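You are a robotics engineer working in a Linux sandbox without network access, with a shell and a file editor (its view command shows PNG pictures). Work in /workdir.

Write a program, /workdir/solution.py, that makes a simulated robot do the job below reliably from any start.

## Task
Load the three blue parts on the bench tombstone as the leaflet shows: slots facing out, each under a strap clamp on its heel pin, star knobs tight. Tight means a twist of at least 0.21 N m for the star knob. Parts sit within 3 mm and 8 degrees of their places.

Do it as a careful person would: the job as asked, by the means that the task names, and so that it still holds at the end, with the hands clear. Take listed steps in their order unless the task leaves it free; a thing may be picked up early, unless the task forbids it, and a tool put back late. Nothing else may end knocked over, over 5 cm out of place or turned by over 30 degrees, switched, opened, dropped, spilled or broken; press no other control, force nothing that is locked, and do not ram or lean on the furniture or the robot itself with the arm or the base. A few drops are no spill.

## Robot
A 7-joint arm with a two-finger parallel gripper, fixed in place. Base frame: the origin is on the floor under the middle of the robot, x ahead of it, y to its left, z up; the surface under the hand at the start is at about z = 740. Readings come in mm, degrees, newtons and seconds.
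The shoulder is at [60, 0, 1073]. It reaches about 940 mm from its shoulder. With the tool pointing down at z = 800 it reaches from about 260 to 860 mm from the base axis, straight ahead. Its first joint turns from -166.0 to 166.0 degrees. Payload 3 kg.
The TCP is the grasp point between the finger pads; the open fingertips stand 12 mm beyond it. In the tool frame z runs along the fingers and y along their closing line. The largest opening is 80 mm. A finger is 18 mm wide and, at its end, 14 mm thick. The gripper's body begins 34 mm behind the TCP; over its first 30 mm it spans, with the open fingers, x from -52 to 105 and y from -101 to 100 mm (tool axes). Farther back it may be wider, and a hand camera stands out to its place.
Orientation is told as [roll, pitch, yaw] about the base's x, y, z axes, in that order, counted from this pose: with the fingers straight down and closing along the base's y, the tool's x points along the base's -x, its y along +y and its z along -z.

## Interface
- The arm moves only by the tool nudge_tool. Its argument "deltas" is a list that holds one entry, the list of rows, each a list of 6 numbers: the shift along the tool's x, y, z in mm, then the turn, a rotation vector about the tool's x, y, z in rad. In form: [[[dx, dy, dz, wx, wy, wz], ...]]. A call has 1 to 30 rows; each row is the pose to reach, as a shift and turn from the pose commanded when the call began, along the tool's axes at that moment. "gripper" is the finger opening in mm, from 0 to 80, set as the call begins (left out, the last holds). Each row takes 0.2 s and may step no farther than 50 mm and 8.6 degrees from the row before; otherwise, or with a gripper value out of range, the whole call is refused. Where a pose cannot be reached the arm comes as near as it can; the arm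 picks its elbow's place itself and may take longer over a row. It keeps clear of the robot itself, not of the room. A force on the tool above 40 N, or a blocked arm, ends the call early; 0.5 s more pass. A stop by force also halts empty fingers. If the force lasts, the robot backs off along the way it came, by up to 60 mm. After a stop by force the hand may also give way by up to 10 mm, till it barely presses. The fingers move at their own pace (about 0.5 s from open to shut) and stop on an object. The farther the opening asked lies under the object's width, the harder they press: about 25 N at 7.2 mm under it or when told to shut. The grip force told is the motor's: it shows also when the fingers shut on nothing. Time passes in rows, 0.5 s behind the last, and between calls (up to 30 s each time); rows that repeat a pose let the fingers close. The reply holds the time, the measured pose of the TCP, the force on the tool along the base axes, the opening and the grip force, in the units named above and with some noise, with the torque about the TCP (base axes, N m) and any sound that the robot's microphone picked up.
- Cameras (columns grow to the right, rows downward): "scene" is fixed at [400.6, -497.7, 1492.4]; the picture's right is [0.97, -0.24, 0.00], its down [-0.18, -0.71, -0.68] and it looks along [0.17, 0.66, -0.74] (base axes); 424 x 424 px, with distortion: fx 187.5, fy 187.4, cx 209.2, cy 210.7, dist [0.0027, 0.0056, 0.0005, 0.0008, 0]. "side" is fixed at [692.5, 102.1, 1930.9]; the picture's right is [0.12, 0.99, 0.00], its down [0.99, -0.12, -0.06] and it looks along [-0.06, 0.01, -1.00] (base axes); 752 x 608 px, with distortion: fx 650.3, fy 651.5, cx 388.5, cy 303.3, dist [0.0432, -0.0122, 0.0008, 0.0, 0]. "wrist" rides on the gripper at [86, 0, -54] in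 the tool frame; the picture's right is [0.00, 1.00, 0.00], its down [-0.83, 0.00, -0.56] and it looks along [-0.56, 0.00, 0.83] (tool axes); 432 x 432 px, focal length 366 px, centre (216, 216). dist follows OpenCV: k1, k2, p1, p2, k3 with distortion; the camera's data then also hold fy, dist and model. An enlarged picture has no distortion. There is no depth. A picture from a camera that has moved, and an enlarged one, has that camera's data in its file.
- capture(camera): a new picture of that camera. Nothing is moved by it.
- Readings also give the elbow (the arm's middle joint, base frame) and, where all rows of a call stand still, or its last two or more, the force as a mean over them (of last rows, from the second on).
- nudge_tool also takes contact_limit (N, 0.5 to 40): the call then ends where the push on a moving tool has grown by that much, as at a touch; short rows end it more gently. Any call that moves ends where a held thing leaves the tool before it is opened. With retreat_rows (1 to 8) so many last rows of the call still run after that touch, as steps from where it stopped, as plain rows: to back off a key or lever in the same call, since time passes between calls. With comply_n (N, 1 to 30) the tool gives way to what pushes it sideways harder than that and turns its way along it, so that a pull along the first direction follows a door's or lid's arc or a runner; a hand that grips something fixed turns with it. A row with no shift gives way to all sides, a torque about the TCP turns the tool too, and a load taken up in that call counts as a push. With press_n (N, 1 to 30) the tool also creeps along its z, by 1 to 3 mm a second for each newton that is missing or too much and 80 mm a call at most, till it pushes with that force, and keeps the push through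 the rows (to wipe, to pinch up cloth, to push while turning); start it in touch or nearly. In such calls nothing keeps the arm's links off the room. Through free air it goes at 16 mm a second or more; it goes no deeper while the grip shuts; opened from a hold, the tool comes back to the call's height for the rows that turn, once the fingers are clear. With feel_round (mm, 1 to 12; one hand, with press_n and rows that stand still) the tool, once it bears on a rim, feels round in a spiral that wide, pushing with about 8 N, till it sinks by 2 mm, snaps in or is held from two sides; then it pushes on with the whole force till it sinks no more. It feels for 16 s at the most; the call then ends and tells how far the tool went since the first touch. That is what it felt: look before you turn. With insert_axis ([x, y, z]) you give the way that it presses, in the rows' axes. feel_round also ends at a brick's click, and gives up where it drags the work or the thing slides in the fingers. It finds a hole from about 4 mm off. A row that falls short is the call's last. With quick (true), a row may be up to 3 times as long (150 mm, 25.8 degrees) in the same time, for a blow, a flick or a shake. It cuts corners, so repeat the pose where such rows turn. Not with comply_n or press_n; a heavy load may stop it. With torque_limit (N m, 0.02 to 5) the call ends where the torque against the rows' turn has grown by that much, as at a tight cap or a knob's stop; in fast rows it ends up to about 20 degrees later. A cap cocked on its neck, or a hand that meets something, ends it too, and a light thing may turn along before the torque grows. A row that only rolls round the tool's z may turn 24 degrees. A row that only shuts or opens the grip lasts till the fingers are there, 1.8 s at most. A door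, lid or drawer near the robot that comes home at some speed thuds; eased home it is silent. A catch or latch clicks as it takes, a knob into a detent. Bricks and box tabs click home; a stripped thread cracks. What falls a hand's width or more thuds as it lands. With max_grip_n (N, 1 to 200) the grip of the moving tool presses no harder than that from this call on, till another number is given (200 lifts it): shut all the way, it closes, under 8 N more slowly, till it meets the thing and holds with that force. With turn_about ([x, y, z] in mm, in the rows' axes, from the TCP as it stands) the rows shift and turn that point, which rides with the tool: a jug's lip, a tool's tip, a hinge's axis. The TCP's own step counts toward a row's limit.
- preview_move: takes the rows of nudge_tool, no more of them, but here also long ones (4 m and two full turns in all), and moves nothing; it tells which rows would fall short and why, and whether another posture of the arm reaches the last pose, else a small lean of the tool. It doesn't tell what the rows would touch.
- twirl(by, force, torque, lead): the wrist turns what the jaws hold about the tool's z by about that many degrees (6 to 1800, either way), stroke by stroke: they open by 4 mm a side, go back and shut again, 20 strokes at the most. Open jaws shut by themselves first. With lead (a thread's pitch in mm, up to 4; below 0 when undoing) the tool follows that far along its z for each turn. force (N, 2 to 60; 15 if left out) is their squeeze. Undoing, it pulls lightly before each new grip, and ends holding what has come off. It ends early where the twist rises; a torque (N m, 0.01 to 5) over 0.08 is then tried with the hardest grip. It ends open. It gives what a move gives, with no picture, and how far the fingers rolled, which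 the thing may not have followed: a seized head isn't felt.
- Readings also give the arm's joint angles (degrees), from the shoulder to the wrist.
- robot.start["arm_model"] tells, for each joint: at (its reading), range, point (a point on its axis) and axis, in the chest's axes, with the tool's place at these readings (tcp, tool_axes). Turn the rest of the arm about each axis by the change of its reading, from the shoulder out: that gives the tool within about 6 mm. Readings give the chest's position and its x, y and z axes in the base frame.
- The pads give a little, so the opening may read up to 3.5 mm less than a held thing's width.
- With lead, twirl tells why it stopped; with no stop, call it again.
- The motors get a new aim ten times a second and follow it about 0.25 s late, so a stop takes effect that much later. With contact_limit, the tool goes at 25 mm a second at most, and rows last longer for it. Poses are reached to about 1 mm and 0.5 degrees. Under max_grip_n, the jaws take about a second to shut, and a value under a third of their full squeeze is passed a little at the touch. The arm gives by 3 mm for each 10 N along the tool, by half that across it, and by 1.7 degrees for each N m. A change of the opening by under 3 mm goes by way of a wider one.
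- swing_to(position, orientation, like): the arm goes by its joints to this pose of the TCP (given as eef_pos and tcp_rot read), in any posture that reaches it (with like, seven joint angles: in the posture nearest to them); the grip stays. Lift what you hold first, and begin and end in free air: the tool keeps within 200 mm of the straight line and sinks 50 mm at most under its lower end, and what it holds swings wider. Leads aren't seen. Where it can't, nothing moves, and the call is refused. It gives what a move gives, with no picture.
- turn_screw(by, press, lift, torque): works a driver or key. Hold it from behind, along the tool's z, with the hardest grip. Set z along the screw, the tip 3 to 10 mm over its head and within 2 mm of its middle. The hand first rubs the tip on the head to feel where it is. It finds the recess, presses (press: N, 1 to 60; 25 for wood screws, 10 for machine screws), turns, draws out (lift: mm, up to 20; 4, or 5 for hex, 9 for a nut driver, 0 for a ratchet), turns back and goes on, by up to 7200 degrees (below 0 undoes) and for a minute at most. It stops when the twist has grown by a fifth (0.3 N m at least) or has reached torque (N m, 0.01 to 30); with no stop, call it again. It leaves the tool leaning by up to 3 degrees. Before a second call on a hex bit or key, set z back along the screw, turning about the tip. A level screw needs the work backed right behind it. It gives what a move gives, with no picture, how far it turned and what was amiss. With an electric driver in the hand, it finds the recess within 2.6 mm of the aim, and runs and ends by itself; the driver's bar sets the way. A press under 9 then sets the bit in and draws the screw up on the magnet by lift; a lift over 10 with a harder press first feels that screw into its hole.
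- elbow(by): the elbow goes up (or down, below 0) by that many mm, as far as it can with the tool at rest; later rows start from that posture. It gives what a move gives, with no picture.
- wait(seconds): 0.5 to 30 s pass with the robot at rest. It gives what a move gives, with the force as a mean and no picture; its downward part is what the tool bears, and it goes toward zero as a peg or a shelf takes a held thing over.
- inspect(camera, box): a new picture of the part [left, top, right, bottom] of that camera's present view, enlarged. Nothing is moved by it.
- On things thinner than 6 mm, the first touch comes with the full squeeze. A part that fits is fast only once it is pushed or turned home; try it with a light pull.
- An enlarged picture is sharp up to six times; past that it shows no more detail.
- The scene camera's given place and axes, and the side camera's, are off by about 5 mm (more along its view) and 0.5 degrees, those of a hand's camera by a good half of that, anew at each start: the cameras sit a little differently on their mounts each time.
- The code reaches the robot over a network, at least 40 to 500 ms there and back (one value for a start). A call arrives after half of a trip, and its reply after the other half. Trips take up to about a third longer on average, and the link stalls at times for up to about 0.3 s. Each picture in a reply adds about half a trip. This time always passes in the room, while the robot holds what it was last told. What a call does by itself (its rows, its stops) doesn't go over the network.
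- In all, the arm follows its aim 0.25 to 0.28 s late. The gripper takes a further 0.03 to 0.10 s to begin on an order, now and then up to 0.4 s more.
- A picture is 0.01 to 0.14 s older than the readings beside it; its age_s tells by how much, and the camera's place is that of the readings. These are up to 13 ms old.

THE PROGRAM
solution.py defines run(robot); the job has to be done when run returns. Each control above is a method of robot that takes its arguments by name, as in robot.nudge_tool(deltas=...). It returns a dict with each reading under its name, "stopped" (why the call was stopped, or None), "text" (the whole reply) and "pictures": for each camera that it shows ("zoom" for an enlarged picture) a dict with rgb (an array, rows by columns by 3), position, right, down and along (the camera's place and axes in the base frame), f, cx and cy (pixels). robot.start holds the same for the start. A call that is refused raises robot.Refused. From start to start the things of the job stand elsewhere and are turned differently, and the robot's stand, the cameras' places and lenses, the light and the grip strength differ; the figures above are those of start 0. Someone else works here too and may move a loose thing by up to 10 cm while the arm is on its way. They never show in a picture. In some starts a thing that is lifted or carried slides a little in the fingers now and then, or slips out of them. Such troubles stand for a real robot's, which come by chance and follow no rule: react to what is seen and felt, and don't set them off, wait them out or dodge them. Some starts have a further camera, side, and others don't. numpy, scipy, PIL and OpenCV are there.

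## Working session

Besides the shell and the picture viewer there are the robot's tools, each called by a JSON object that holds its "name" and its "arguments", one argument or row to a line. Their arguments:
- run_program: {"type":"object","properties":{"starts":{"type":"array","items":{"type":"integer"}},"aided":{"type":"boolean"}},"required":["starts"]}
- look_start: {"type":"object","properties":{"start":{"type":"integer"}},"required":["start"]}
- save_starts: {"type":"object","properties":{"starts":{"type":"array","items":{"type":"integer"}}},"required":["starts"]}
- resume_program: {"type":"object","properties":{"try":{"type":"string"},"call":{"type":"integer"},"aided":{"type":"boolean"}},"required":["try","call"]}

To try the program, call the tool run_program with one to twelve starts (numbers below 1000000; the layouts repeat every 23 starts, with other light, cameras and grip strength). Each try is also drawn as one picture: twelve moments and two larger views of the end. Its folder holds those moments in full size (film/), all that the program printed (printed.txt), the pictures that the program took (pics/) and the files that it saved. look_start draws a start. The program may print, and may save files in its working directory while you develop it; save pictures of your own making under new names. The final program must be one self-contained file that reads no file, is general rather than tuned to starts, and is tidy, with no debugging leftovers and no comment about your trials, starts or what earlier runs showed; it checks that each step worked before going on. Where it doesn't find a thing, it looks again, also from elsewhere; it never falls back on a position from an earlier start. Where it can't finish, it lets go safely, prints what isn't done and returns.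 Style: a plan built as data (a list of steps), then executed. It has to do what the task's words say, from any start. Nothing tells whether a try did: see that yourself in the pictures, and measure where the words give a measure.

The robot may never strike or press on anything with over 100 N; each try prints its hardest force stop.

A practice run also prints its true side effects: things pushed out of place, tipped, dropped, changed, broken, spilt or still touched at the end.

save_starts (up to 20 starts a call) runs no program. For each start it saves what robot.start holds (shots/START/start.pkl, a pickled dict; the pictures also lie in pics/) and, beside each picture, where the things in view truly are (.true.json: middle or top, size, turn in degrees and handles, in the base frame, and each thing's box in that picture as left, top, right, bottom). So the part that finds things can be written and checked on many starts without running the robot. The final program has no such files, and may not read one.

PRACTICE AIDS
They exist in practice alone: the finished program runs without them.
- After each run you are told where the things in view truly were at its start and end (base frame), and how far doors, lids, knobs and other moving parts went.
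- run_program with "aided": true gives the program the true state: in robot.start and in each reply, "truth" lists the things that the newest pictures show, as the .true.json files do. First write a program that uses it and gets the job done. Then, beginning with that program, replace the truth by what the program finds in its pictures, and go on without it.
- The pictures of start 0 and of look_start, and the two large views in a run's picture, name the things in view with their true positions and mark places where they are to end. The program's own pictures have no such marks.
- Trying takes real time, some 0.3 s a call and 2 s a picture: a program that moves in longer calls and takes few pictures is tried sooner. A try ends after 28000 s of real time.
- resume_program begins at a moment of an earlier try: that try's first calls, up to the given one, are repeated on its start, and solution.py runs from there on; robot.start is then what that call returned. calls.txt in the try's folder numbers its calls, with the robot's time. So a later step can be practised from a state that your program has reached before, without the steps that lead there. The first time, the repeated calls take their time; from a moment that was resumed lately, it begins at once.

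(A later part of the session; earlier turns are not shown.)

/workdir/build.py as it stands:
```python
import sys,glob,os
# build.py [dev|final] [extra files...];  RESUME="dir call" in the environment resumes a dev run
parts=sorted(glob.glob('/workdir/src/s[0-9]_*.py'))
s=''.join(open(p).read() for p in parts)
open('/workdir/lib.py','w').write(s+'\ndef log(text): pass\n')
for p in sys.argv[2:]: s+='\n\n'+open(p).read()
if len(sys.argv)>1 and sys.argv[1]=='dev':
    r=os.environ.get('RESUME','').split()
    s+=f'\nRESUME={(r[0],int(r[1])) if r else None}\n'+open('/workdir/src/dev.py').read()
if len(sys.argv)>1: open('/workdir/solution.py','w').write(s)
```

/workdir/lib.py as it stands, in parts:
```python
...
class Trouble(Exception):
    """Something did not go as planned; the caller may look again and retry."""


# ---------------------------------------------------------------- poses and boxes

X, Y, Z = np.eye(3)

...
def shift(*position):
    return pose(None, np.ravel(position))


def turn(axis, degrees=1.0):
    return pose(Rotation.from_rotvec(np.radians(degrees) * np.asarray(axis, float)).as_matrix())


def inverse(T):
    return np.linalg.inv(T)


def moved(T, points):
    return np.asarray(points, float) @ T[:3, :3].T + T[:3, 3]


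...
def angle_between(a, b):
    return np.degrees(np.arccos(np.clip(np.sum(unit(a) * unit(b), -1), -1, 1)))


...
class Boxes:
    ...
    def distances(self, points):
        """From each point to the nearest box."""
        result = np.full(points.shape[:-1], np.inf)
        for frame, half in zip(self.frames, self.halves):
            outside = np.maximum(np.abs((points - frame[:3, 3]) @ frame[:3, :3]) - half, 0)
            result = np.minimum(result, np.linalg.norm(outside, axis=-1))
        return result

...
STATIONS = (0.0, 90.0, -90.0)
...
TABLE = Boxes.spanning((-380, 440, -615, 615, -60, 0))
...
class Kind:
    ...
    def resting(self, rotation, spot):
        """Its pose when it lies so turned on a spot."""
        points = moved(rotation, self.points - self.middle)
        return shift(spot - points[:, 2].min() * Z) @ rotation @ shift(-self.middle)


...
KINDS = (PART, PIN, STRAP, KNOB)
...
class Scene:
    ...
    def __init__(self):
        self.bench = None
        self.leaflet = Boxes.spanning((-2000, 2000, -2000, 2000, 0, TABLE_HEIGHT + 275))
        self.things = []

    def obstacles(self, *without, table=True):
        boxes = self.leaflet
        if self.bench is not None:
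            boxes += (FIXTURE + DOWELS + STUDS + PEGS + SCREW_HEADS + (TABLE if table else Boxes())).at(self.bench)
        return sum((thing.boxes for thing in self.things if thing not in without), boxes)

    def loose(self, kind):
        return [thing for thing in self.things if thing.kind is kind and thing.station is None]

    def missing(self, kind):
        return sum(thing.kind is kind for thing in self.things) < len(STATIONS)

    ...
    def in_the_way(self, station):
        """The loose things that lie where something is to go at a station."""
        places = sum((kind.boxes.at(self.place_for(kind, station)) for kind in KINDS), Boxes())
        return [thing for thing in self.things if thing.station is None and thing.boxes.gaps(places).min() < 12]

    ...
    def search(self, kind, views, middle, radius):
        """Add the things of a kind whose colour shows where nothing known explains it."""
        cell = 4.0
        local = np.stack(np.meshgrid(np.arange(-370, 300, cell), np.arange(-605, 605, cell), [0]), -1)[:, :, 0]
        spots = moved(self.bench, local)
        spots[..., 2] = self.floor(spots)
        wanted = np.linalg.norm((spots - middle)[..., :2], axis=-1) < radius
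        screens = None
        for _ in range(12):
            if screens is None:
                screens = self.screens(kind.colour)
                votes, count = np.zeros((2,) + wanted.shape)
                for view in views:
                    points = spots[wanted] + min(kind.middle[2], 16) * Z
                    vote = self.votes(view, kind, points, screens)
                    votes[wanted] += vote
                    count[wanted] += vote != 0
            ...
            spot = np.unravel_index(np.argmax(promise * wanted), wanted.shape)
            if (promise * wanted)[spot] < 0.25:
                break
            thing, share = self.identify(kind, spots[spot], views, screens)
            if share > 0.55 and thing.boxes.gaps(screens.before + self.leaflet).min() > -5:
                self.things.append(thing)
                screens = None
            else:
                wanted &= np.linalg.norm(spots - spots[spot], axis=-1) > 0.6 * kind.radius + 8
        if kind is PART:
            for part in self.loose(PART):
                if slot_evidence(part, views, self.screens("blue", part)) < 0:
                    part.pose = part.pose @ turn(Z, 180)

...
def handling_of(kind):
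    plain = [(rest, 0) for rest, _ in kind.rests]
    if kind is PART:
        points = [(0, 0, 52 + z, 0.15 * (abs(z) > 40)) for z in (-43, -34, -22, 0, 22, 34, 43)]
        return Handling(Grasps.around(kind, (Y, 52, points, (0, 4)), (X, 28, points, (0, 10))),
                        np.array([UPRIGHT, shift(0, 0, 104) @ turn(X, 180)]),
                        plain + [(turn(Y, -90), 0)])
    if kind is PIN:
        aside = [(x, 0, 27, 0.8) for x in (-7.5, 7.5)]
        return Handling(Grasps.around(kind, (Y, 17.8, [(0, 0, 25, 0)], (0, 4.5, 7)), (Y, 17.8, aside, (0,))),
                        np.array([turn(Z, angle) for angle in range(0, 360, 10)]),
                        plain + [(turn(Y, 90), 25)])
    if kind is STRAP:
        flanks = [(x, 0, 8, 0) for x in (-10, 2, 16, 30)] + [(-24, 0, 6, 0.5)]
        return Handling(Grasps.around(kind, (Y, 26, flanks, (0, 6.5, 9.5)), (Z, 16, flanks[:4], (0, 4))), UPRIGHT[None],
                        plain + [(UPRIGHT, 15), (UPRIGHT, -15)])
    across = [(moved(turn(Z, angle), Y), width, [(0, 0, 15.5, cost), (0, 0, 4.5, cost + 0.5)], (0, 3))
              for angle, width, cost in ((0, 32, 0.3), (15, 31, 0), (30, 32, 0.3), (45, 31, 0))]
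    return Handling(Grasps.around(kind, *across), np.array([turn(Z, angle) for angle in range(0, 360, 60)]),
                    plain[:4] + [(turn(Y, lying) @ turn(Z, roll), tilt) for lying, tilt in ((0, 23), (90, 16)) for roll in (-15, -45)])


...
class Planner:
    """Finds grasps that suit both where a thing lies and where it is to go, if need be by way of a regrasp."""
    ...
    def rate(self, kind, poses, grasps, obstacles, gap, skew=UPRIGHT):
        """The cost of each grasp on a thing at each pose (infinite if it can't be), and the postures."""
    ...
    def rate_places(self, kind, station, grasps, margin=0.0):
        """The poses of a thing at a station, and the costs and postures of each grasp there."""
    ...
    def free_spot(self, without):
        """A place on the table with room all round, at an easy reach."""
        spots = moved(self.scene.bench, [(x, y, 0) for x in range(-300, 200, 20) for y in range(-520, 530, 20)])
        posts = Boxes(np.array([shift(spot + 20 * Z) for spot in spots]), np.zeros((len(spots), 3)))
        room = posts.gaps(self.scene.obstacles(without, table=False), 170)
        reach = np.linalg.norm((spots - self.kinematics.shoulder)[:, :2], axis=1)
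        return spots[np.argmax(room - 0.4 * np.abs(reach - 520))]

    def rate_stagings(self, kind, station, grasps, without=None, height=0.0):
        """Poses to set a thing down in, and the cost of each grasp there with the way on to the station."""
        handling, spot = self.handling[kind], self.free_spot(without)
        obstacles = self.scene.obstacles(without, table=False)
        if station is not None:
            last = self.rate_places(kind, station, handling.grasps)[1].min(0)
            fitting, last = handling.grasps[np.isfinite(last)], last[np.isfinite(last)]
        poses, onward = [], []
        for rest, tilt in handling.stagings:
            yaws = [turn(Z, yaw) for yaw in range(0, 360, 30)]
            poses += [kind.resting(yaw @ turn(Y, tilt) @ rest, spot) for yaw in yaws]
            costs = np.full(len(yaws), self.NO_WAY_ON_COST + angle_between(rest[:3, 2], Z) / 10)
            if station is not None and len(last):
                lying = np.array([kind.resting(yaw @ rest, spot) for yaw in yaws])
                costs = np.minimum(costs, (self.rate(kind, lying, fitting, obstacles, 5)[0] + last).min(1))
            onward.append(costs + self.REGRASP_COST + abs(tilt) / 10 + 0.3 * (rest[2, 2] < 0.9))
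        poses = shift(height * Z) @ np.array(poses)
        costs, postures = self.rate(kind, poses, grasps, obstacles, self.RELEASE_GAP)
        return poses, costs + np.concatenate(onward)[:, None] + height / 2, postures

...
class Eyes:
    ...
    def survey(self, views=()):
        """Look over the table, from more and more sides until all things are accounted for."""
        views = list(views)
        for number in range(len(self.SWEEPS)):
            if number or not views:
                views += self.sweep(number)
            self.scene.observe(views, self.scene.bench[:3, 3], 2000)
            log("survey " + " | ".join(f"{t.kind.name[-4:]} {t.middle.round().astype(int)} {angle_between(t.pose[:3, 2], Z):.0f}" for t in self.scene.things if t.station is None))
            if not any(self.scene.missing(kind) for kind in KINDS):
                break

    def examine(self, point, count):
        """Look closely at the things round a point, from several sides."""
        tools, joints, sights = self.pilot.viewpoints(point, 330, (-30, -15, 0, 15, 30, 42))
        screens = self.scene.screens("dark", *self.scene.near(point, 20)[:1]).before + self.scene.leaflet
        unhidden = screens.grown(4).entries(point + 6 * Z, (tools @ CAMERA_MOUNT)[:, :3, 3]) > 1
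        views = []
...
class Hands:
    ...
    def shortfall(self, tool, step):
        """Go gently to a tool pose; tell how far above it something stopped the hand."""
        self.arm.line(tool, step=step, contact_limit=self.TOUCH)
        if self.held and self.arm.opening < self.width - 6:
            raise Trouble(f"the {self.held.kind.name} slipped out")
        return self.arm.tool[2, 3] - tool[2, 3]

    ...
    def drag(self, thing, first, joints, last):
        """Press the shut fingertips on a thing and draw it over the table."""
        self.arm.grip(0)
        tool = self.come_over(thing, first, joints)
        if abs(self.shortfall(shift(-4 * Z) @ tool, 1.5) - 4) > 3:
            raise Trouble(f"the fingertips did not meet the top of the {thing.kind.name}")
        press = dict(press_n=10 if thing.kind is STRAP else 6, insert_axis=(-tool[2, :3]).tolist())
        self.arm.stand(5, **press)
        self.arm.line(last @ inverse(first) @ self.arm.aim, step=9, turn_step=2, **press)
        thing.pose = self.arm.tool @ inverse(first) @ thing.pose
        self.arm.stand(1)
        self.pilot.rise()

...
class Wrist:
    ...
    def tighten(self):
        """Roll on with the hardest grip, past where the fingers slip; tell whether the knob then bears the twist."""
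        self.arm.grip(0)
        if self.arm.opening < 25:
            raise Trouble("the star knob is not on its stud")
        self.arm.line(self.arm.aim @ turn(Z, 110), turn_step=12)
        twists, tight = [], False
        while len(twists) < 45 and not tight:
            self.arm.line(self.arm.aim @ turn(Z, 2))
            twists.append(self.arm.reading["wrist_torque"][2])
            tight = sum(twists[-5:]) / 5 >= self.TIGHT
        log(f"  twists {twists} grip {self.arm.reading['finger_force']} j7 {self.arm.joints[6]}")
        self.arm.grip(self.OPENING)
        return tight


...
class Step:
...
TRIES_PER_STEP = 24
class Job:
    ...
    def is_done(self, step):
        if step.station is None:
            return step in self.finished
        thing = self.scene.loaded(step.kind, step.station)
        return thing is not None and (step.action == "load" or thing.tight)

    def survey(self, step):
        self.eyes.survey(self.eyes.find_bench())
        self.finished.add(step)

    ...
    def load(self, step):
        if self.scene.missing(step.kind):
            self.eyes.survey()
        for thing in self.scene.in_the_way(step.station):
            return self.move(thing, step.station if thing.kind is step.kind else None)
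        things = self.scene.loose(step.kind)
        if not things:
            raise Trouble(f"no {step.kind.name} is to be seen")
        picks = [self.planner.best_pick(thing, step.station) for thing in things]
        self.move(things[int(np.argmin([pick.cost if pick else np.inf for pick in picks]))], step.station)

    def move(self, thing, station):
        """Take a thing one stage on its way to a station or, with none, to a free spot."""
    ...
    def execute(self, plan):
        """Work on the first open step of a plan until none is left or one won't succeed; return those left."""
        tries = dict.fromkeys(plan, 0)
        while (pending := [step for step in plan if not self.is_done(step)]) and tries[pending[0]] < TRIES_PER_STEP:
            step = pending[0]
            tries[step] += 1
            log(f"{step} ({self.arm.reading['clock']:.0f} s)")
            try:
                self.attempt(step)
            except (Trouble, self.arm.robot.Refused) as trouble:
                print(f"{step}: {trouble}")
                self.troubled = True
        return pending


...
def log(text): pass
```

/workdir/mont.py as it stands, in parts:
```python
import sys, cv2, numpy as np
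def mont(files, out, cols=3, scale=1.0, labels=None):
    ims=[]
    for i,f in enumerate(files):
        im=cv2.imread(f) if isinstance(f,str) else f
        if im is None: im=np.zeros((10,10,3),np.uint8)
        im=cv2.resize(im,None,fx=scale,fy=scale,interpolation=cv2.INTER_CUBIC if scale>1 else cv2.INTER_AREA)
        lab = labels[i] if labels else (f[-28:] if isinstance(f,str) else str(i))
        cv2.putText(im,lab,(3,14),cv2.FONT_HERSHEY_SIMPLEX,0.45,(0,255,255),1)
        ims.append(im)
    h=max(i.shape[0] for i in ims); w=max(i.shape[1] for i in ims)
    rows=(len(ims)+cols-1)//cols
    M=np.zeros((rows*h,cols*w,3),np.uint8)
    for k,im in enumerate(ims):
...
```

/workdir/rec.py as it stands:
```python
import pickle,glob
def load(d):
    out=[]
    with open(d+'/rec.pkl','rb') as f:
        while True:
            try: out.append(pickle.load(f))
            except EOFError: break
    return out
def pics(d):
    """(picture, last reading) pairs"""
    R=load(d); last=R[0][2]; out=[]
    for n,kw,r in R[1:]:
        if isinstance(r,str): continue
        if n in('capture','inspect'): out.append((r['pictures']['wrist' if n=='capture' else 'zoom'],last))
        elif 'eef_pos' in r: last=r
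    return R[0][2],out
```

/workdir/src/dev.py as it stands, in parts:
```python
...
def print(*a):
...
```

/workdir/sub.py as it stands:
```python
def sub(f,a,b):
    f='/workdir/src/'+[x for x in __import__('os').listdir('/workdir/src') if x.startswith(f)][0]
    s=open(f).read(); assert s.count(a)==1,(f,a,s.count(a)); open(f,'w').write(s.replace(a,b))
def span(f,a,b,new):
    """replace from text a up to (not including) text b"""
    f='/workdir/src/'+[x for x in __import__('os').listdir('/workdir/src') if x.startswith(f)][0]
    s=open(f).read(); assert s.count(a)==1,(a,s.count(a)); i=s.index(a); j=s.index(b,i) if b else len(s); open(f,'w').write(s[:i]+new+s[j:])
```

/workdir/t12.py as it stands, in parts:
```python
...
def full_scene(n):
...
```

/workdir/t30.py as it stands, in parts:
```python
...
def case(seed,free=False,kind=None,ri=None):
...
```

```bash
cd /workdir && cat t30.py; cat v/d1.txt v/d2.txt | grep -i "fail" | cut -c1-260 | head -20; cat st.py
```

```text
"""Dry run: drop one thing at random near where it lay, and see whether the planner gets it to its station."""
from t12 import *
import lib, copy
from mont import mont
def settle(kind,T):
    rests=[r for r,_ in kind.rests]+([turn(Y,-90),turn(X,-90),turn(X,180)] if kind is PART else [])
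    up=T[2,:3]
    if kind in(PIN,KNOB):
        tilt=angle_between(up,Z); t=min((0,90,180),key=lambda a:abs(a-tilt)); h=unit(up*[1,1,0]+1e-9*X); want=h*np.sin(np.radians(t))+Z*np.cos(np.radians(t))
    else: want=min((r[2,:3] for r in rests),key=lambda u:angle_between(u,up))
    R=pose(T[:3,:3])@swing_onto(want,up)
    return kind.resting(R,moved(T,kind.middle)*[1,1,0]+740*Z)
class Dry(Job):
    def __init__(s,arm,S):
        s.scene=S; s.planner=Planner(arm.kinematics,S); s.eyes=s.hands=s; s.o=[]; s.finished=set()
    def examine(s,*a): pass
    def survey(s,*a): pass
    def take(s,p): s.scene.things.remove(p.thing); s.p=p
    def drag(s,th,a,q,b): th.pose=settle(th.kind,b@inverse(a)@th.pose); s.o.append(f'drag{distance(a,b):.0f}')
    def deliver(s,st):
        p=s.p; k=p.thing.kind; T,q,final=s.planner.best_place(k,st,p.grasp); l=lambda T:round(float(angle_between(T[:3,2],-Z)))
        s.o.append(f"{k.name[-5:] if st is None else ''}[{l(p.tool)}>{l(T@p.grasp.frames[0])} t{angle_between(p.thing.pose[:3,2],Z):.0f}>{angle_between(T[:3,2],Z):.0f}]")
        s.scene.things.append(Thing(k,T if final else settle(k,T),st if final else None))
def case(seed,free=False,kind=None,ri=None):
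    g=np.random.default_rng(seed); n=int(g.integers(23)); arm,S=full_scene(n)
    kind=kind or KINDS[g.integers(4)]; 
    for k in KINDS[:KINDS.index(kind)]:
        for th,st in zip(S.loose(k),STATIONS): th.pose=S.place_for(k,st); th.station=st
    L=S.loose(kind); th=L[g.integers(3)]; done=int(g.integers(3))
    for o,st in zip([o for o in L if o is not th][:done],STATIONS): o.pose=S.place_for(kind,st); o.station=st
    ri=int(g.integers(len(kind.rests))) if ri is None else ri
    if kind is STRAP and ri==4 and not free: ri=1
    rest=kind.rests[ri][0]@(turn(Z,180) if kind is PART and g.random()<.5 else UPRIGHT); ob=S.obstacles(th,table=False); m=th.middle
    while 1:
        spot=np.r_[m[:2]+g.normal(0,70,2),740] if not free else Planner.free_spot(type('P',(),dict(scene=S,kinematics=arm.kinematics)),th)
        T=kind.resting(turn(Z,g.uniform(0,360))@rest,spot)
        if kind.boxes.at(T).gaps(ob).min()>0: break
    th.pose=T
    for o in S.loose(kind):
        if o is not th: o.station=999.
    return n,arm,S,kind,th,ri,STATIONS[done]
def one(seed,**kw):
    n,arm,S,kind,th,ri,st=case(seed,**kw); J=Dry(arm,S); step=Step('load',kind,st); where=moved(inverse(S.bench),th.middle).round(); r=np.linalg.norm(th.middle[:2]-[60,0]); t=time.time(); ok='FAIL loop'
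    try:
        for _ in range(8):
            J.load(step)
            if J.is_done(step): ok='ok'; break
    except Trouble as e: ok='FAIL '+str(e)
    print(seed,f'L{n}',kind.name[-5:],'rest',ri,where[:2],f'r{r:.0f} {time.time()-t:.0f}s',ok,' '.join(J.o),flush=True)
if __name__=='__main__':
    if sys.argv[1]=='free':
        for k in KINDS:
            for ri in range(len(k.rests)): one(ri,free=True,kind=k,ri=ri)
    else:
        for s in (range(*map(int,sys.argv[1].split(':'))) if ':' in sys.argv[1] else map(int,sys.argv[1:])): one(s)
101 L7  knob rest 0 [ 200. -423.] r916 1s FAIL the star knob cannot be reached 
103 L12 l pin rest 2 [-154. -539.] r692 68s FAIL loop [0>0 t90>90] [0>0 t90>90] [0>0 t90>90] [0>0 t90>90] [0>0 t90>90] [0>0 t90>90] [0>0 t90>90] [0>0 t90>90]
111 L10  part rest 2 [225. 393.] r958 1s FAIL the blue part cannot be reached 
112 L4  part rest 1 [ 37. 583.] r934 1s FAIL the blue part cannot be reached 
113 L6  part rest 2 [287. 536.] r1033 2s FAIL the blue part cannot be reached 
119 L9  knob rest 3 [114. -97.] r659 0s FAIL the star knob cannot be reached 
129 L12 l pin rest 2 [ -83. -515.] r723 68s FAIL loop [0>0 t90>90] [0>0 t90>90] [0>0 t90>90] [0>0 t90>90] [0>0 t90>90] [0>0 t90>90] [0>0 t90>90] [0>0 t90>90]
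137 L11  knob rest 5 [148. -79.] r698 0s FAIL the star knob cannot be reached 
139 L10 l pin rest 1 [ 111. -209.] r708 53s FAIL loop [15>15 t180>180] [0>0 t180>180] [0>0 t180>180] [0>0 t180>180] [0>0 t180>180] [0>0 t180>180] [0>0 t180>180] [0>0 t180>180]
147 L1  knob rest 3 [174. -43.] r817 0s FAIL the star knob cannot be reached 
155 L2 l pin rest 1 [116. 140.] r722 82s FAIL loop [15>15 t180>180] [0>0 t180>180] [0>0 t180>180] [0>0 t180>180] [0>0 t180>180] [0>0 t180>180] [0>0 t180>180] [0>0 t180>180]
157 L0 l pin rest 1 [ 205. -323.] r823 82s FAIL loop [15>15 t180>180] [0>0 t180>180] [0>0 t180>180] [0>0 t180>180] [0>0 t180>180] [0>0 t180>180] [0>0 t180>180] [0>0 t180>180]
161 L22 l pin rest 1 [-135.  -90.] r425 77s FAIL loop [0>0 t180>180] [0>0 t180>180] [0>0 t180>180] [0>0 t180>180] [0>0 t180>180] [0>0 t180>180] [0>0 t180>180] [0>0 t180>180]
165 L13 l pin rest 1 [204. -21.] r745 68s FAIL loop [0>0 t180>180] [0>0 t180>180] [0>0 t180>180] [0>0 t180>180] [0>0 t180>180] [0>0 t180>180] [0>0 t180>180] [0>0 t180>180]
168 L8 l pin rest 1 [246.  90.] r892 1s FAIL the heel pin cannot be reached  knob[7>7 t0>0]
"""Offline helpers on dev runs: job at a saved state; views of calls."""
import lib, pickle, sys, re
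from lib import *
from rec import load
src=open('src/dev.py').read(); exec(src[src.index('def restore'):src.index('Job.attempt, Job.__init__ = _att')])
def job_at(d,n=None,R=None):
    R=R or load(d); S=pickle.load(open(d+'/states.pkl','rb'))
    n=max(k for k in S if n is None or k<=n)
    class Rb: start=R[0][2] if 'arm_model' in R[0][2] else pickle.load(open(open(d+'/solution.py').read().split("RESUME=('")[1].split("'")[0]+'/rec.pkl','rb'))[2]
    j=Job(Rb); restore(j,S[n]); return j
def view_at(j,R,i,point=None):
    p=R[i][2]['pictures']; p=p.get('zoom') or p['wrist']
    r=[x[2] for x in R[:i] if not isinstance(x[2],str) and 'eef_pos' in x[2]][-1]
    v=View(j.eyes.camera,p,r['gripper_width'])
    if point is not None: v.range=v.local(point)[2]
    return v,r
```

```bash
cd /workdir && export OMP_NUM_THREADS=1 OPENBLAS_NUM_THREADS=1 && python3 build.py && cat t12.py | head -30 && cat > t32.py <<'E'
from t30 import *
seed=int(sys.argv[1])
n,arm,S,kind,th,ri,st=case(seed); P=Planner(arm.kinematics,S)
spot=P.free_spot(th); print('L',n,'spot',spot.round(),moved(inverse(S.bench),spot).round(),'st',st)
H=P.handling[kind]
th.pose=kind.resting(kind.rests[ri][0],spot)
ang=angle_between(H.grasps.frames[:,:3,2],-Z)*np.sign(H.grasps.frames[:,0,2]+1e-9)*np.sign(H.grasps.frames[:,1,1])
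last=P.rate_places(kind,st,H.grasps)[1].min(0)
print('place ok angles',sorted(set(ang[np.isfinite(last)].round())))
ob=S.obstacles(th,table=False)
for rest,tilt in H.stagings:
    poses=np.array([kind.resting(turn(Z,y)@turn(Y,tilt)@rest,spot) for y in range(0,360,30)])
    c=P.rate(kind,poses,H.grasps,ob,4)[0].min(0)
    print(angle_between(rest[:3,2],Z).round(),tilt,sorted(set(ang[np.isfinite(c)].round())))
E
python3 t32.py 157; python3 t32.py 103; python3 t32.py 161
```

```text
from t9 import *
def full_scene(n):
    arm,S,V=scene_of(n); S.things=true_things(n)
    K={k.name:k for k in KINDS}
    S.things=[t for t in S.things]
    for name,T in pickle.load(open(f'v/things{n}.pkl','rb')):
        th=Thing(K[name],T)
        if all(np.linalg.norm(th.middle-o.middle)>12 for o in S.things):
            if th.kind is PART and slot_evidence(th,V,S.screens('blue',th))<0: th.pose=th.pose@turn(Z,180)
            S.things.append(th)
    return arm,S
if __name__=='__main__':
  for n in map(int,sys.argv[1:]):
    arm,S=full_scene(n); P=Planner(arm.kinematics,S); t=time.time(); o=[]
    for kind in KINDS:
        for st in (0,90,-90):
            for att in range(4):
                picks=[p for p in (P.best_pick(th,st) for th in S.loose(kind)) if p]
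                if not picks:
                    th=S.loose(kind)[0]; o.append(f'!!{kind.name[-5:]} {moved(inverse(S.bench),th.middle).round()} r={np.linalg.norm(th.middle[:2]-[60,0]):.0f}'); S.things.remove(th); S.things.append(Thing(kind,S.place_for(kind,st),st)); break
                p=min(picks,key=lambda p:p.cost); S.things.remove(p.thing)
                T,q,final=P.best_place(kind,st,p.grasp)
                l=lambda T:round(float(angle_between(T[:3,2],-Z)))
                sk=np.linalg.norm(rotation_vector(inverse(p.pose@p.grasp.frames[0])@p.tool))
                if p.cost>2.5 or not final: o.append(f"{kind.name[-5:]}{'' if final else '>stage'} c={p.cost:.1f} lean {l(p.tool)}>{l(T@p.grasp.frames[0])}"+(f' skew{sk:.0f}' if sk>1 else '')+(f' tilt{angle_between(p.thing.pose[:3,2],Z):.0f}>{angle_between(T[:3,2],Z):.0f}'))
                if not final and kind is PIN and 5<abs(angle_between(T[:3,2],Z)-90)<40: T=kind.resting(swing_onto(T[:3,2],T[:3,2]*[1,1,0])@pose(T[:3,:3]),moved(T,kind.middle)*[1,1,0]+740*Z)
                S.things.append(Thing(kind,T,st if final else None))
                if final: break
    print(n,f'{time.time()-t:.0f}s',' | '.join(o),flush=True)
L 0 spot [350. 430. 740.] [-300.  320.    0.] st -90.0
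place ok angles [np.float64(-68.0), np.float64(-60.0), np.float64(-52.0), np.float64(-45.0), np.float64(-38.0), np.float64(-30.0), np.float64(-23.0), np.float64(-15.0), np.float64(-8.0), np.float64(-7.0), np.float64(0.0), np.float64(7.0), np.float64(8.0), np.float64(15.0), np.float64(23.0), np.float64(30.0), np.float64(38.0), np.float64(45.0), np.float64(52.0), np.float64(60.0), np.float64(68.0), np.float64(75.0)]
0.0 0 [np.float64(-52.0), np.float64(-45.0), np.float64(-38.0), np.float64(-30.0), np.float64(-23.0), np.float64(-15.0), np.float64(-8.0), np.float64(-7.0), np.float64(0.0), np.float64(7.0), np.float64(8.0), np.float64(15.0), np.float64(23.0), np.float64(30.0), np.float64(38.0)]
180.0 0 [np.float64(-180.0), np.float64(-172.0), np.float64(-165.0), np.float64(165.0), np.float64(172.0), np.float64(180.0)]
90.0 0 [np.float64(-135.0), np.float64(-128.0), np.float64(-120.0), np.float64(-113.0), np.float64(-105.0), np.float64(-98.0), np.float64(-90.0), np.float64(-82.0), np.float64(-75.0), np.float64(-68.0), np.float64(-60.0), np.float64(45.0), np.float64(52.0), np.float64(60.0), np.float64(68.0), np.float64(75.0), np.float64(82.0), np.float64(90.0), np.float64(98.0), np.float64(105.0), np.float64(113.0), np.float64(120.0)]
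90.0 25 [np.float64(-158.0), np.float64(-150.0), np.float64(-142.0), np.float64(-135.0), np.float64(-128.0), np.float64(-120.0), np.float64(-113.0), np.float64(-105.0), np.float64(-98.0), np.float64(-90.0), np.float64(75.0), np.float64(82.0), np.float64(90.0), np.float64(98.0), np.float64(105.0), np.float64(113.0), np.float64(120.0), np.float64(128.0), np.float64(135.0), np.float64(142.0)]
L 12 spot [   7. -517.  741.] [-280. -420.    0.] st 0.0
place ok angles [np.float64(-38.0), np.float64(-30.0), np.float64(-23.0), np.float64(-15.0), np.float64(-8.0), np.float64(-7.0), np.float64(0.0), np.float64(7.0), np.float64(8.0), np.float64(15.0), np.float64(23.0), np.float64(30.0), np.float64(38.0)]
0.0 0 [np.float64(-52.0), np.float64(-45.0), np.float64(-38.0), np.float64(-30.0), np.float64(-23.0), np.float64(-15.0), np.float64(-8.0), np.float64(-7.0), np.float64(0.0), np.float64(7.0), np.float64(8.0), np.float64(15.0), np.float64(23.0), np.float64(30.0), np.float64(38.0)]
180.0 0 [np.float64(-180.0), np.float64(-172.0), np.float64(-165.0), np.float64(-158.0), np.float64(158.0), np.float64(165.0), np.float64(172.0), np.float64(180.0)]
90.0 0 [np.float64(-135.0), np.float64(-128.0), np.float64(-120.0), np.float64(-113.0), np.float64(-105.0), np.float64(-98.0), np.float64(-90.0), np.float64(-82.0), np.float64(-75.0), np.float64(-68.0), np.float64(-60.0), np.float64(45.0), np.float64(52.0), np.float64(60.0), np.float64(68.0), np.float64(75.0), np.float64(82.0), np.float64(90.0), np.float64(98.0), np.float64(105.0), np.float64(113.0), np.float64(120.0)]
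90.0 25 [np.float64(-158.0), np.float64(-150.0), np.float64(-142.0), np.float64(-135.0), np.float64(-128.0), np.float64(-120.0), np.float64(-113.0), np.float64(-105.0), np.float64(-98.0), np.float64(-90.0), np.float64(-82.0), np.float64(75.0), np.float64(82.0), np.float64(90.0), np.float64(98.0), np.float64(105.0), np.float64(113.0), np.float64(120.0), np.float64(128.0), np.float64(135.0), np.float64(142.0)]
L 22 spot [300. 460. 740.] [-300.  500.    0.] st -90.0
place ok angles [np.float64(-68.0), np.float64(-60.0), np.float64(-52.0), np.float64(-45.0), np.float64(-38.0), np.float64(-30.0), np.float64(-23.0), np.float64(-15.0), np.float64(-8.0), np.float64(-7.0), np.float64(0.0), np.float64(7.0), np.float64(8.0), np.float64(15.0), np.float64(23.0), np.float64(30.0), np.float64(38.0), np.float64(45.0), np.float64(52.0), np.float64(60.0), np.float64(68.0), np.float64(75.0)]
0.0 0 [np.float64(-52.0), np.float64(-45.0), np.float64(-38.0), np.float64(-30.0), np.float64(-23.0), np.float64(-15.0), np.float64(-8.0), np.float64(-7.0), np.float64(0.0), np.float64(7.0), np.float64(8.0), np.float64(15.0), np.float64(23.0), np.float64(30.0), np.float64(38.0)]
180.0 0 [np.float64(-180.0), np.float64(-172.0), np.float64(-165.0), np.float64(165.0), np.float64(172.0), np.float64(180.0)]
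90.0 0 [np.float64(-135.0), np.float64(-128.0), np.float64(-120.0), np.float64(-113.0), np.float64(-105.0), np.float64(-98.0), np.float64(-90.0), np.float64(-82.0), np.float64(-75.0), np.float64(-68.0), np.float64(-60.0), np.float64(45.0), np.float64(52.0), np.float64(60.0), np.float64(68.0), np.float64(75.0), np.float64(82.0), np.float64(90.0), np.float64(98.0), np.float64(105.0), np.float64(113.0), np.float64(120.0)]
90.0 25 [np.float64(-158.0), np.float64(-150.0), np.float64(-142.0), np.float64(-135.0), np.float64(-128.0), np.float64(-120.0), np.float64(-113.0), np.float64(-105.0), np.float64(-98.0), np.float64(-90.0), np.float64(-82.0), np.float64(75.0), np.float64(82.0), np.float64(90.0), np.float64(98.0), np.float64(105.0), np.float64(113.0), np.float64(120.0), np.float64(128.0), np.float64(135.0), np.float64(142.0)]
```

```bash
cd /workdir && export OMP_NUM_THREADS=1 && cat > t33.py <<'E'
from rec import load
import numpy as np, cv2, sys
from PIL import Image
R=load(sys.argv[1]); ims=[]
for i in range(int(sys.argv[2]),int(sys.argv[3])):
    if R[i][0] in('inspect','capture'):
        p=R[i][2]['pictures']; p=p.get('zoom') or p['wrist']; ims.append(cv2.resize(p['rgb'],(700,700),interpolation=cv2.INTER_CUBIC))
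print(len(ims))
while len(ims)%2: ims.append(ims[0]*0)
Image.fromarray(np.vstack([np.hstack(ims[i:i+2]) for i in range(0,len(ims),2)])).save('v/t33.png')
E
python3 t33.py runs/024_start21 305 315; python3 -c "
import json
for n in (3,21):
    d=json.load(open(f'shots/{n}/pics/000_scene.true.json'))
    for t in (d if isinstance(d,list) else d.get('things',d)):
        if 'part' in str(t)[:80]: print(n,t)
"
```

```text
4
3 {'name': 'blue part', 'centre': [666.0, 388.0, 792.0], 'size': [52.0, 28.0, 104.0], 'yaw': 1.0, 'tilt': 0, 'foot_top_z': [740.0, 844.0], 'box': [179, 162, 189, 178]}
3 {'name': 'blue part', 'centre': [650.0, 203.0, 792.0], 'size': [52.0, 28.0, 104.0], 'yaw': 5.0, 'tilt': 0, 'foot_top_z': [740.0, 844.0], 'box': [186, 177, 195, 193]}
3 {'name': 'blue part', 'centre': [478.0, 299.0, 766.0], 'size': [52.0, 28.0, 104.0], 'yaw': -76.0, 'tilt': 90, 'foot_top_z': [740.0, 792.0], 'box': [151, 179, 169, 195]}
21 {'name': 'blue part', 'centre': [449.0, 446.0, 766.0], 'size': [52.0, 28.0, 104.0], 'yaw': 18.0, 'tilt': 90, 'foot_top_z': [740.0, 792.0], 'box': [199, 255, 224, 266]}
21 {'name': 'blue part', 'centre': [630.0, 361.0, 775.0], 'size': [52.0, 28.0, 104.0], 'yaw': -162.0, 'tilt': 69, 'foot_top_z': [740.0, 810.0], 'box': [173, 222, 186, 245]}
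21 {'name': 'blue part', 'centre': [761.0, 398.0, 792.0], 'size': [52.0, 28.0, 104.0], 'yaw': 93.0, 'tilt': 0, 'foot_top_z': [740.0, 844.0], 'box': [142, 222, 158, 242]}
```

View /workdir/v/t33.png

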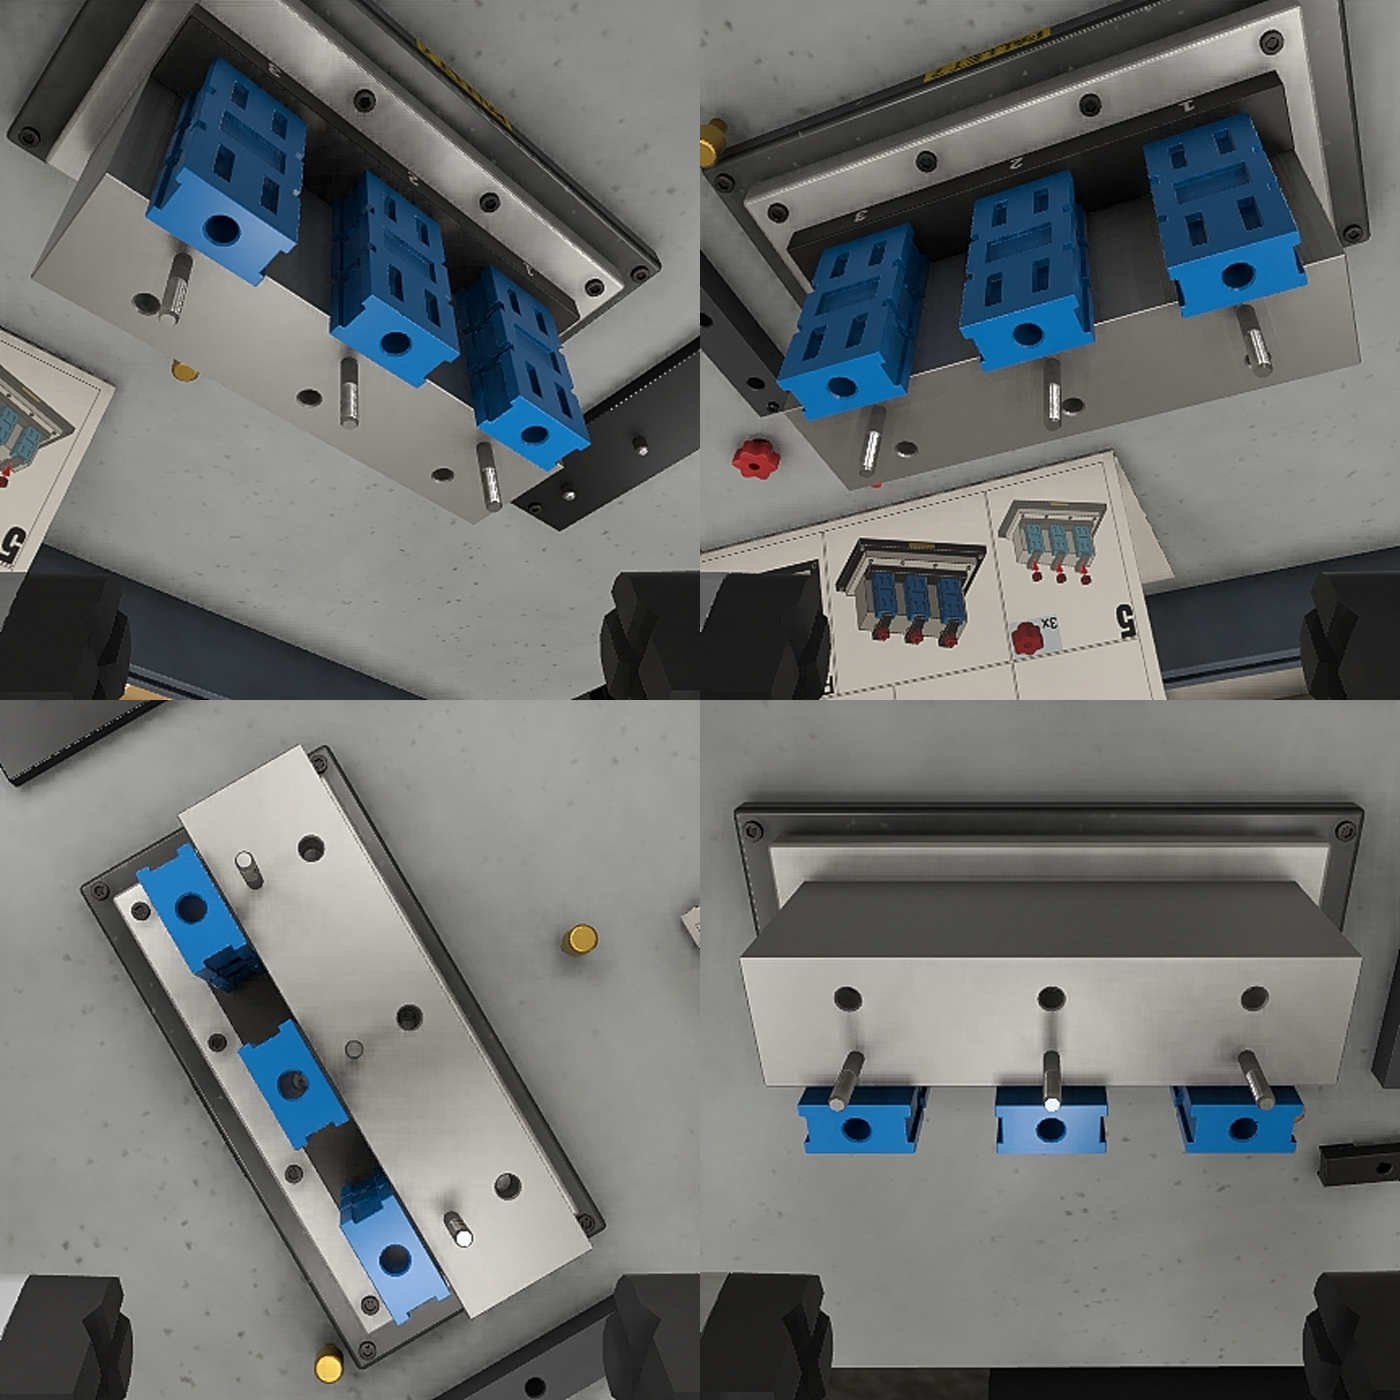

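```bash
cd /workdir && export OMP_NUM_THREADS=1 OPENBLAS_NUM_THREADS=1
python3 - <<'E'
from sub import *
sub('s6','''(Y, 17.8, [(0, 0, 25, 0)], (0, 4.5, 7)), (Y, 17.8, aside, (0,))),''','''(Y, 17.8, [(0, 0, 25, 0), (0, 0, 20, 0.5)], (0, 4.5, 7)), (Y, 17.8, aside, (0,))),''')
sub('s6','(Z, 16, flanks[:4], (0, 4))','(Z, 15, flanks[:4], (0, 4))')
span('s6','        """A place on the table with room all round','    def rate_stagings','''        """A place on the table with room all round, away from the edges and at an easy reach."""
        local = np.array([(x, y, 0) for x in range(-300, 200, 20) for y in range(-520, 530, 20)])
        spots = moved(self.scene.bench, local)
        room = self.scene.obstacles(without, table=False).distances(spots + 20 * Z)
        edge = np.min(TABLE.halves[0, :2] - np.abs(local - TABLE.frames[0, :3, 3])[:, :2], 1)
        reach = np.linalg.norm((spots - self.kinematics.shoulder)[:, :2], axis=1)
        return spots[np.argmax(np.minimum(room, 160) + 0.5 * np.minimum(edge, 170) - 0.4 * np.maximum(np.abs(reach - 530) - 50, 0))]

''')
sub('s8','if abs(self.shortfall(shift(-4 * Z) @ tool, 1.5) - 4) > 3:','if not 1 < self.shortfall(shift(-8 * Z) @ tool, 1.5) < 11:')
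sub('s8','tight = sum(twists[-5:]) / 5 >= self.TIGHT','tight = len(twists) >= 5 and np.mean(twists[-5:]) >= self.TIGHT')
# doubts
sub('s4','''        self.things = []

    def obstacles''','''        self.things = []
        self.doubts = {}    # for each kind, spots where the last search saw its colour but could not make out a thing

    def obstacles''')
sub('s4','''        screens = None
        for _ in range(12):''','''        screens, self.doubts[kind] = None, []
        for _ in range(12):''')
sub('s4','''            else:
                wanted &= np.linalg''','''            else:
                self.doubts[kind].append(spots[spot])
                wanted &= np.linalg''')
sub('s7','''            if not any(self.scene.missing(kind) for kind in KINDS):
                break
''','''            if not any(self.scene.missing(kind) for kind in KINDS):
                return
        for kind, spots in dict(self.scene.doubts).items():
            for spot in spots[:3]:
                if self.scene.missing(kind):
                    log(f"  doubt {kind.name} {spot.round()}")
                    self.examine(spot + 10 * Z, 4)
''')
sub('s8','''        if self.scene.missing(step.kind):
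            self.eyes.survey()
        for thing in self.scene.in_the_way(step.station):
            return self.move(thing, step.station if thing.kind is step.kind else None)
        things = self.scene.loose(step.kind)
        if not things:
            raise Trouble(f"no {step.kind.name} is to be seen")
''','''        for _ in range(2):
            if not self.scene.loose(step.kind):
                self.eyes.survey()
        for thing in self.scene.in_the_way(step.station):
            return self.move(thing, step.station if thing.kind is step.kind else None)
        things = self.scene.loose(step.kind)
        if not things:
            raise Hopeless(f"no {step.kind.name} is to be seen")
''')
sub('s1','''may look again and retry."""
''','''may look again and retry."""


class Hopeless(Trouble):
    """Trouble that another try will hardly mend."""
''')
sub('s8','''                self.troubled = True
        return pending''','''                self.troubled = True
                tries[step] += isinstance(trouble, Hopeless) * TRIES_PER_STEP // 2
        return pending''')
E
python3 build.py && cat > t34.py <<'E'
from t12 import *
for n in range(23):
    arm,S=full_scene(n); P=Planner(arm.kinematics,S); s=P.free_spot(None)
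    print(n,moved(inverse(S.bench),s)[:2].round(),'r',round(np.linalg.norm(s[:2]-[60,0])),'room',S.obstacles(table=False).distances(s[None]+20*Z).round(),end=' | ')
E
python3 t34.py
```

```text
0 [-240.  220.] r 481 room [160.] | 1 [-240.  180.] r 494 room [160.] | 2 [-240.  360.] r 573 room [157.] | 3 [-220.  460.] r 598 room [161.] | 4 [-240.  280.] r 524 room [156.] | 5 [-200. -440.] r 545 room [166.] | 6 [-220.  440.] r 583 room [167.] | 7 [-220.  440.] r 545 room [167.] | 8 [-200. -440.] r 491 room [184.] | 9 [-220.  440.] r 552 room [167.] | 10 [-240.  220.] r 481 room [160.] | 11 [-220.  440.] r 512 room [167.] | 12 [-220. -440.] r 574 room [164.] | 13 [-220. -440.] r 497 room [163.] | 14 [-220.  420.] r 577 room [156.] | 15 [-240.  220.] r 481 room [160.] | 16 [-240.  380.] r 574 room [160.] | 17 [-220.  440.] r 545 room [167.] | 18 [-220. -440.] r 497 room [166.] | 19 [-240.  220.] r 481 room [160.] | 20 [-240. -480.] r 510 room [167.] | 21 [-160. -440.] r 472 room [161.] | 22 [-260.  440.] r 488 room [169.] | 
```

```bash
cd /workdir && export OMP_NUM_THREADS=1 OPENBLAS_NUM_THREADS=1 && python3 - <<'E'
s=open('t30.py').read()
s=s.replace('''    for o in S.loose(kind):
        if o is not th: o.station=999.
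''','')
s=s.replace('''        for _ in range(8):
            J.load(step)
            if J.is_done(step): ok='ok'; break
''','''        for _ in range(10):
            todo=[q for q in (Step('load',kind,x) for x in STATIONS) if not J.is_done(q)]
            if not todo: ok='ok'; break
            J.load(todo[0])
''')
open('t30.py','w').write(s)
E
python3 build.py dev && cp lib.py /tmp/lib_a.py && (nohup python3 t30.py 103 129 139 155 157 161 165 > v/d3.txt 2>&1 &)
```

```text
(no output)
```

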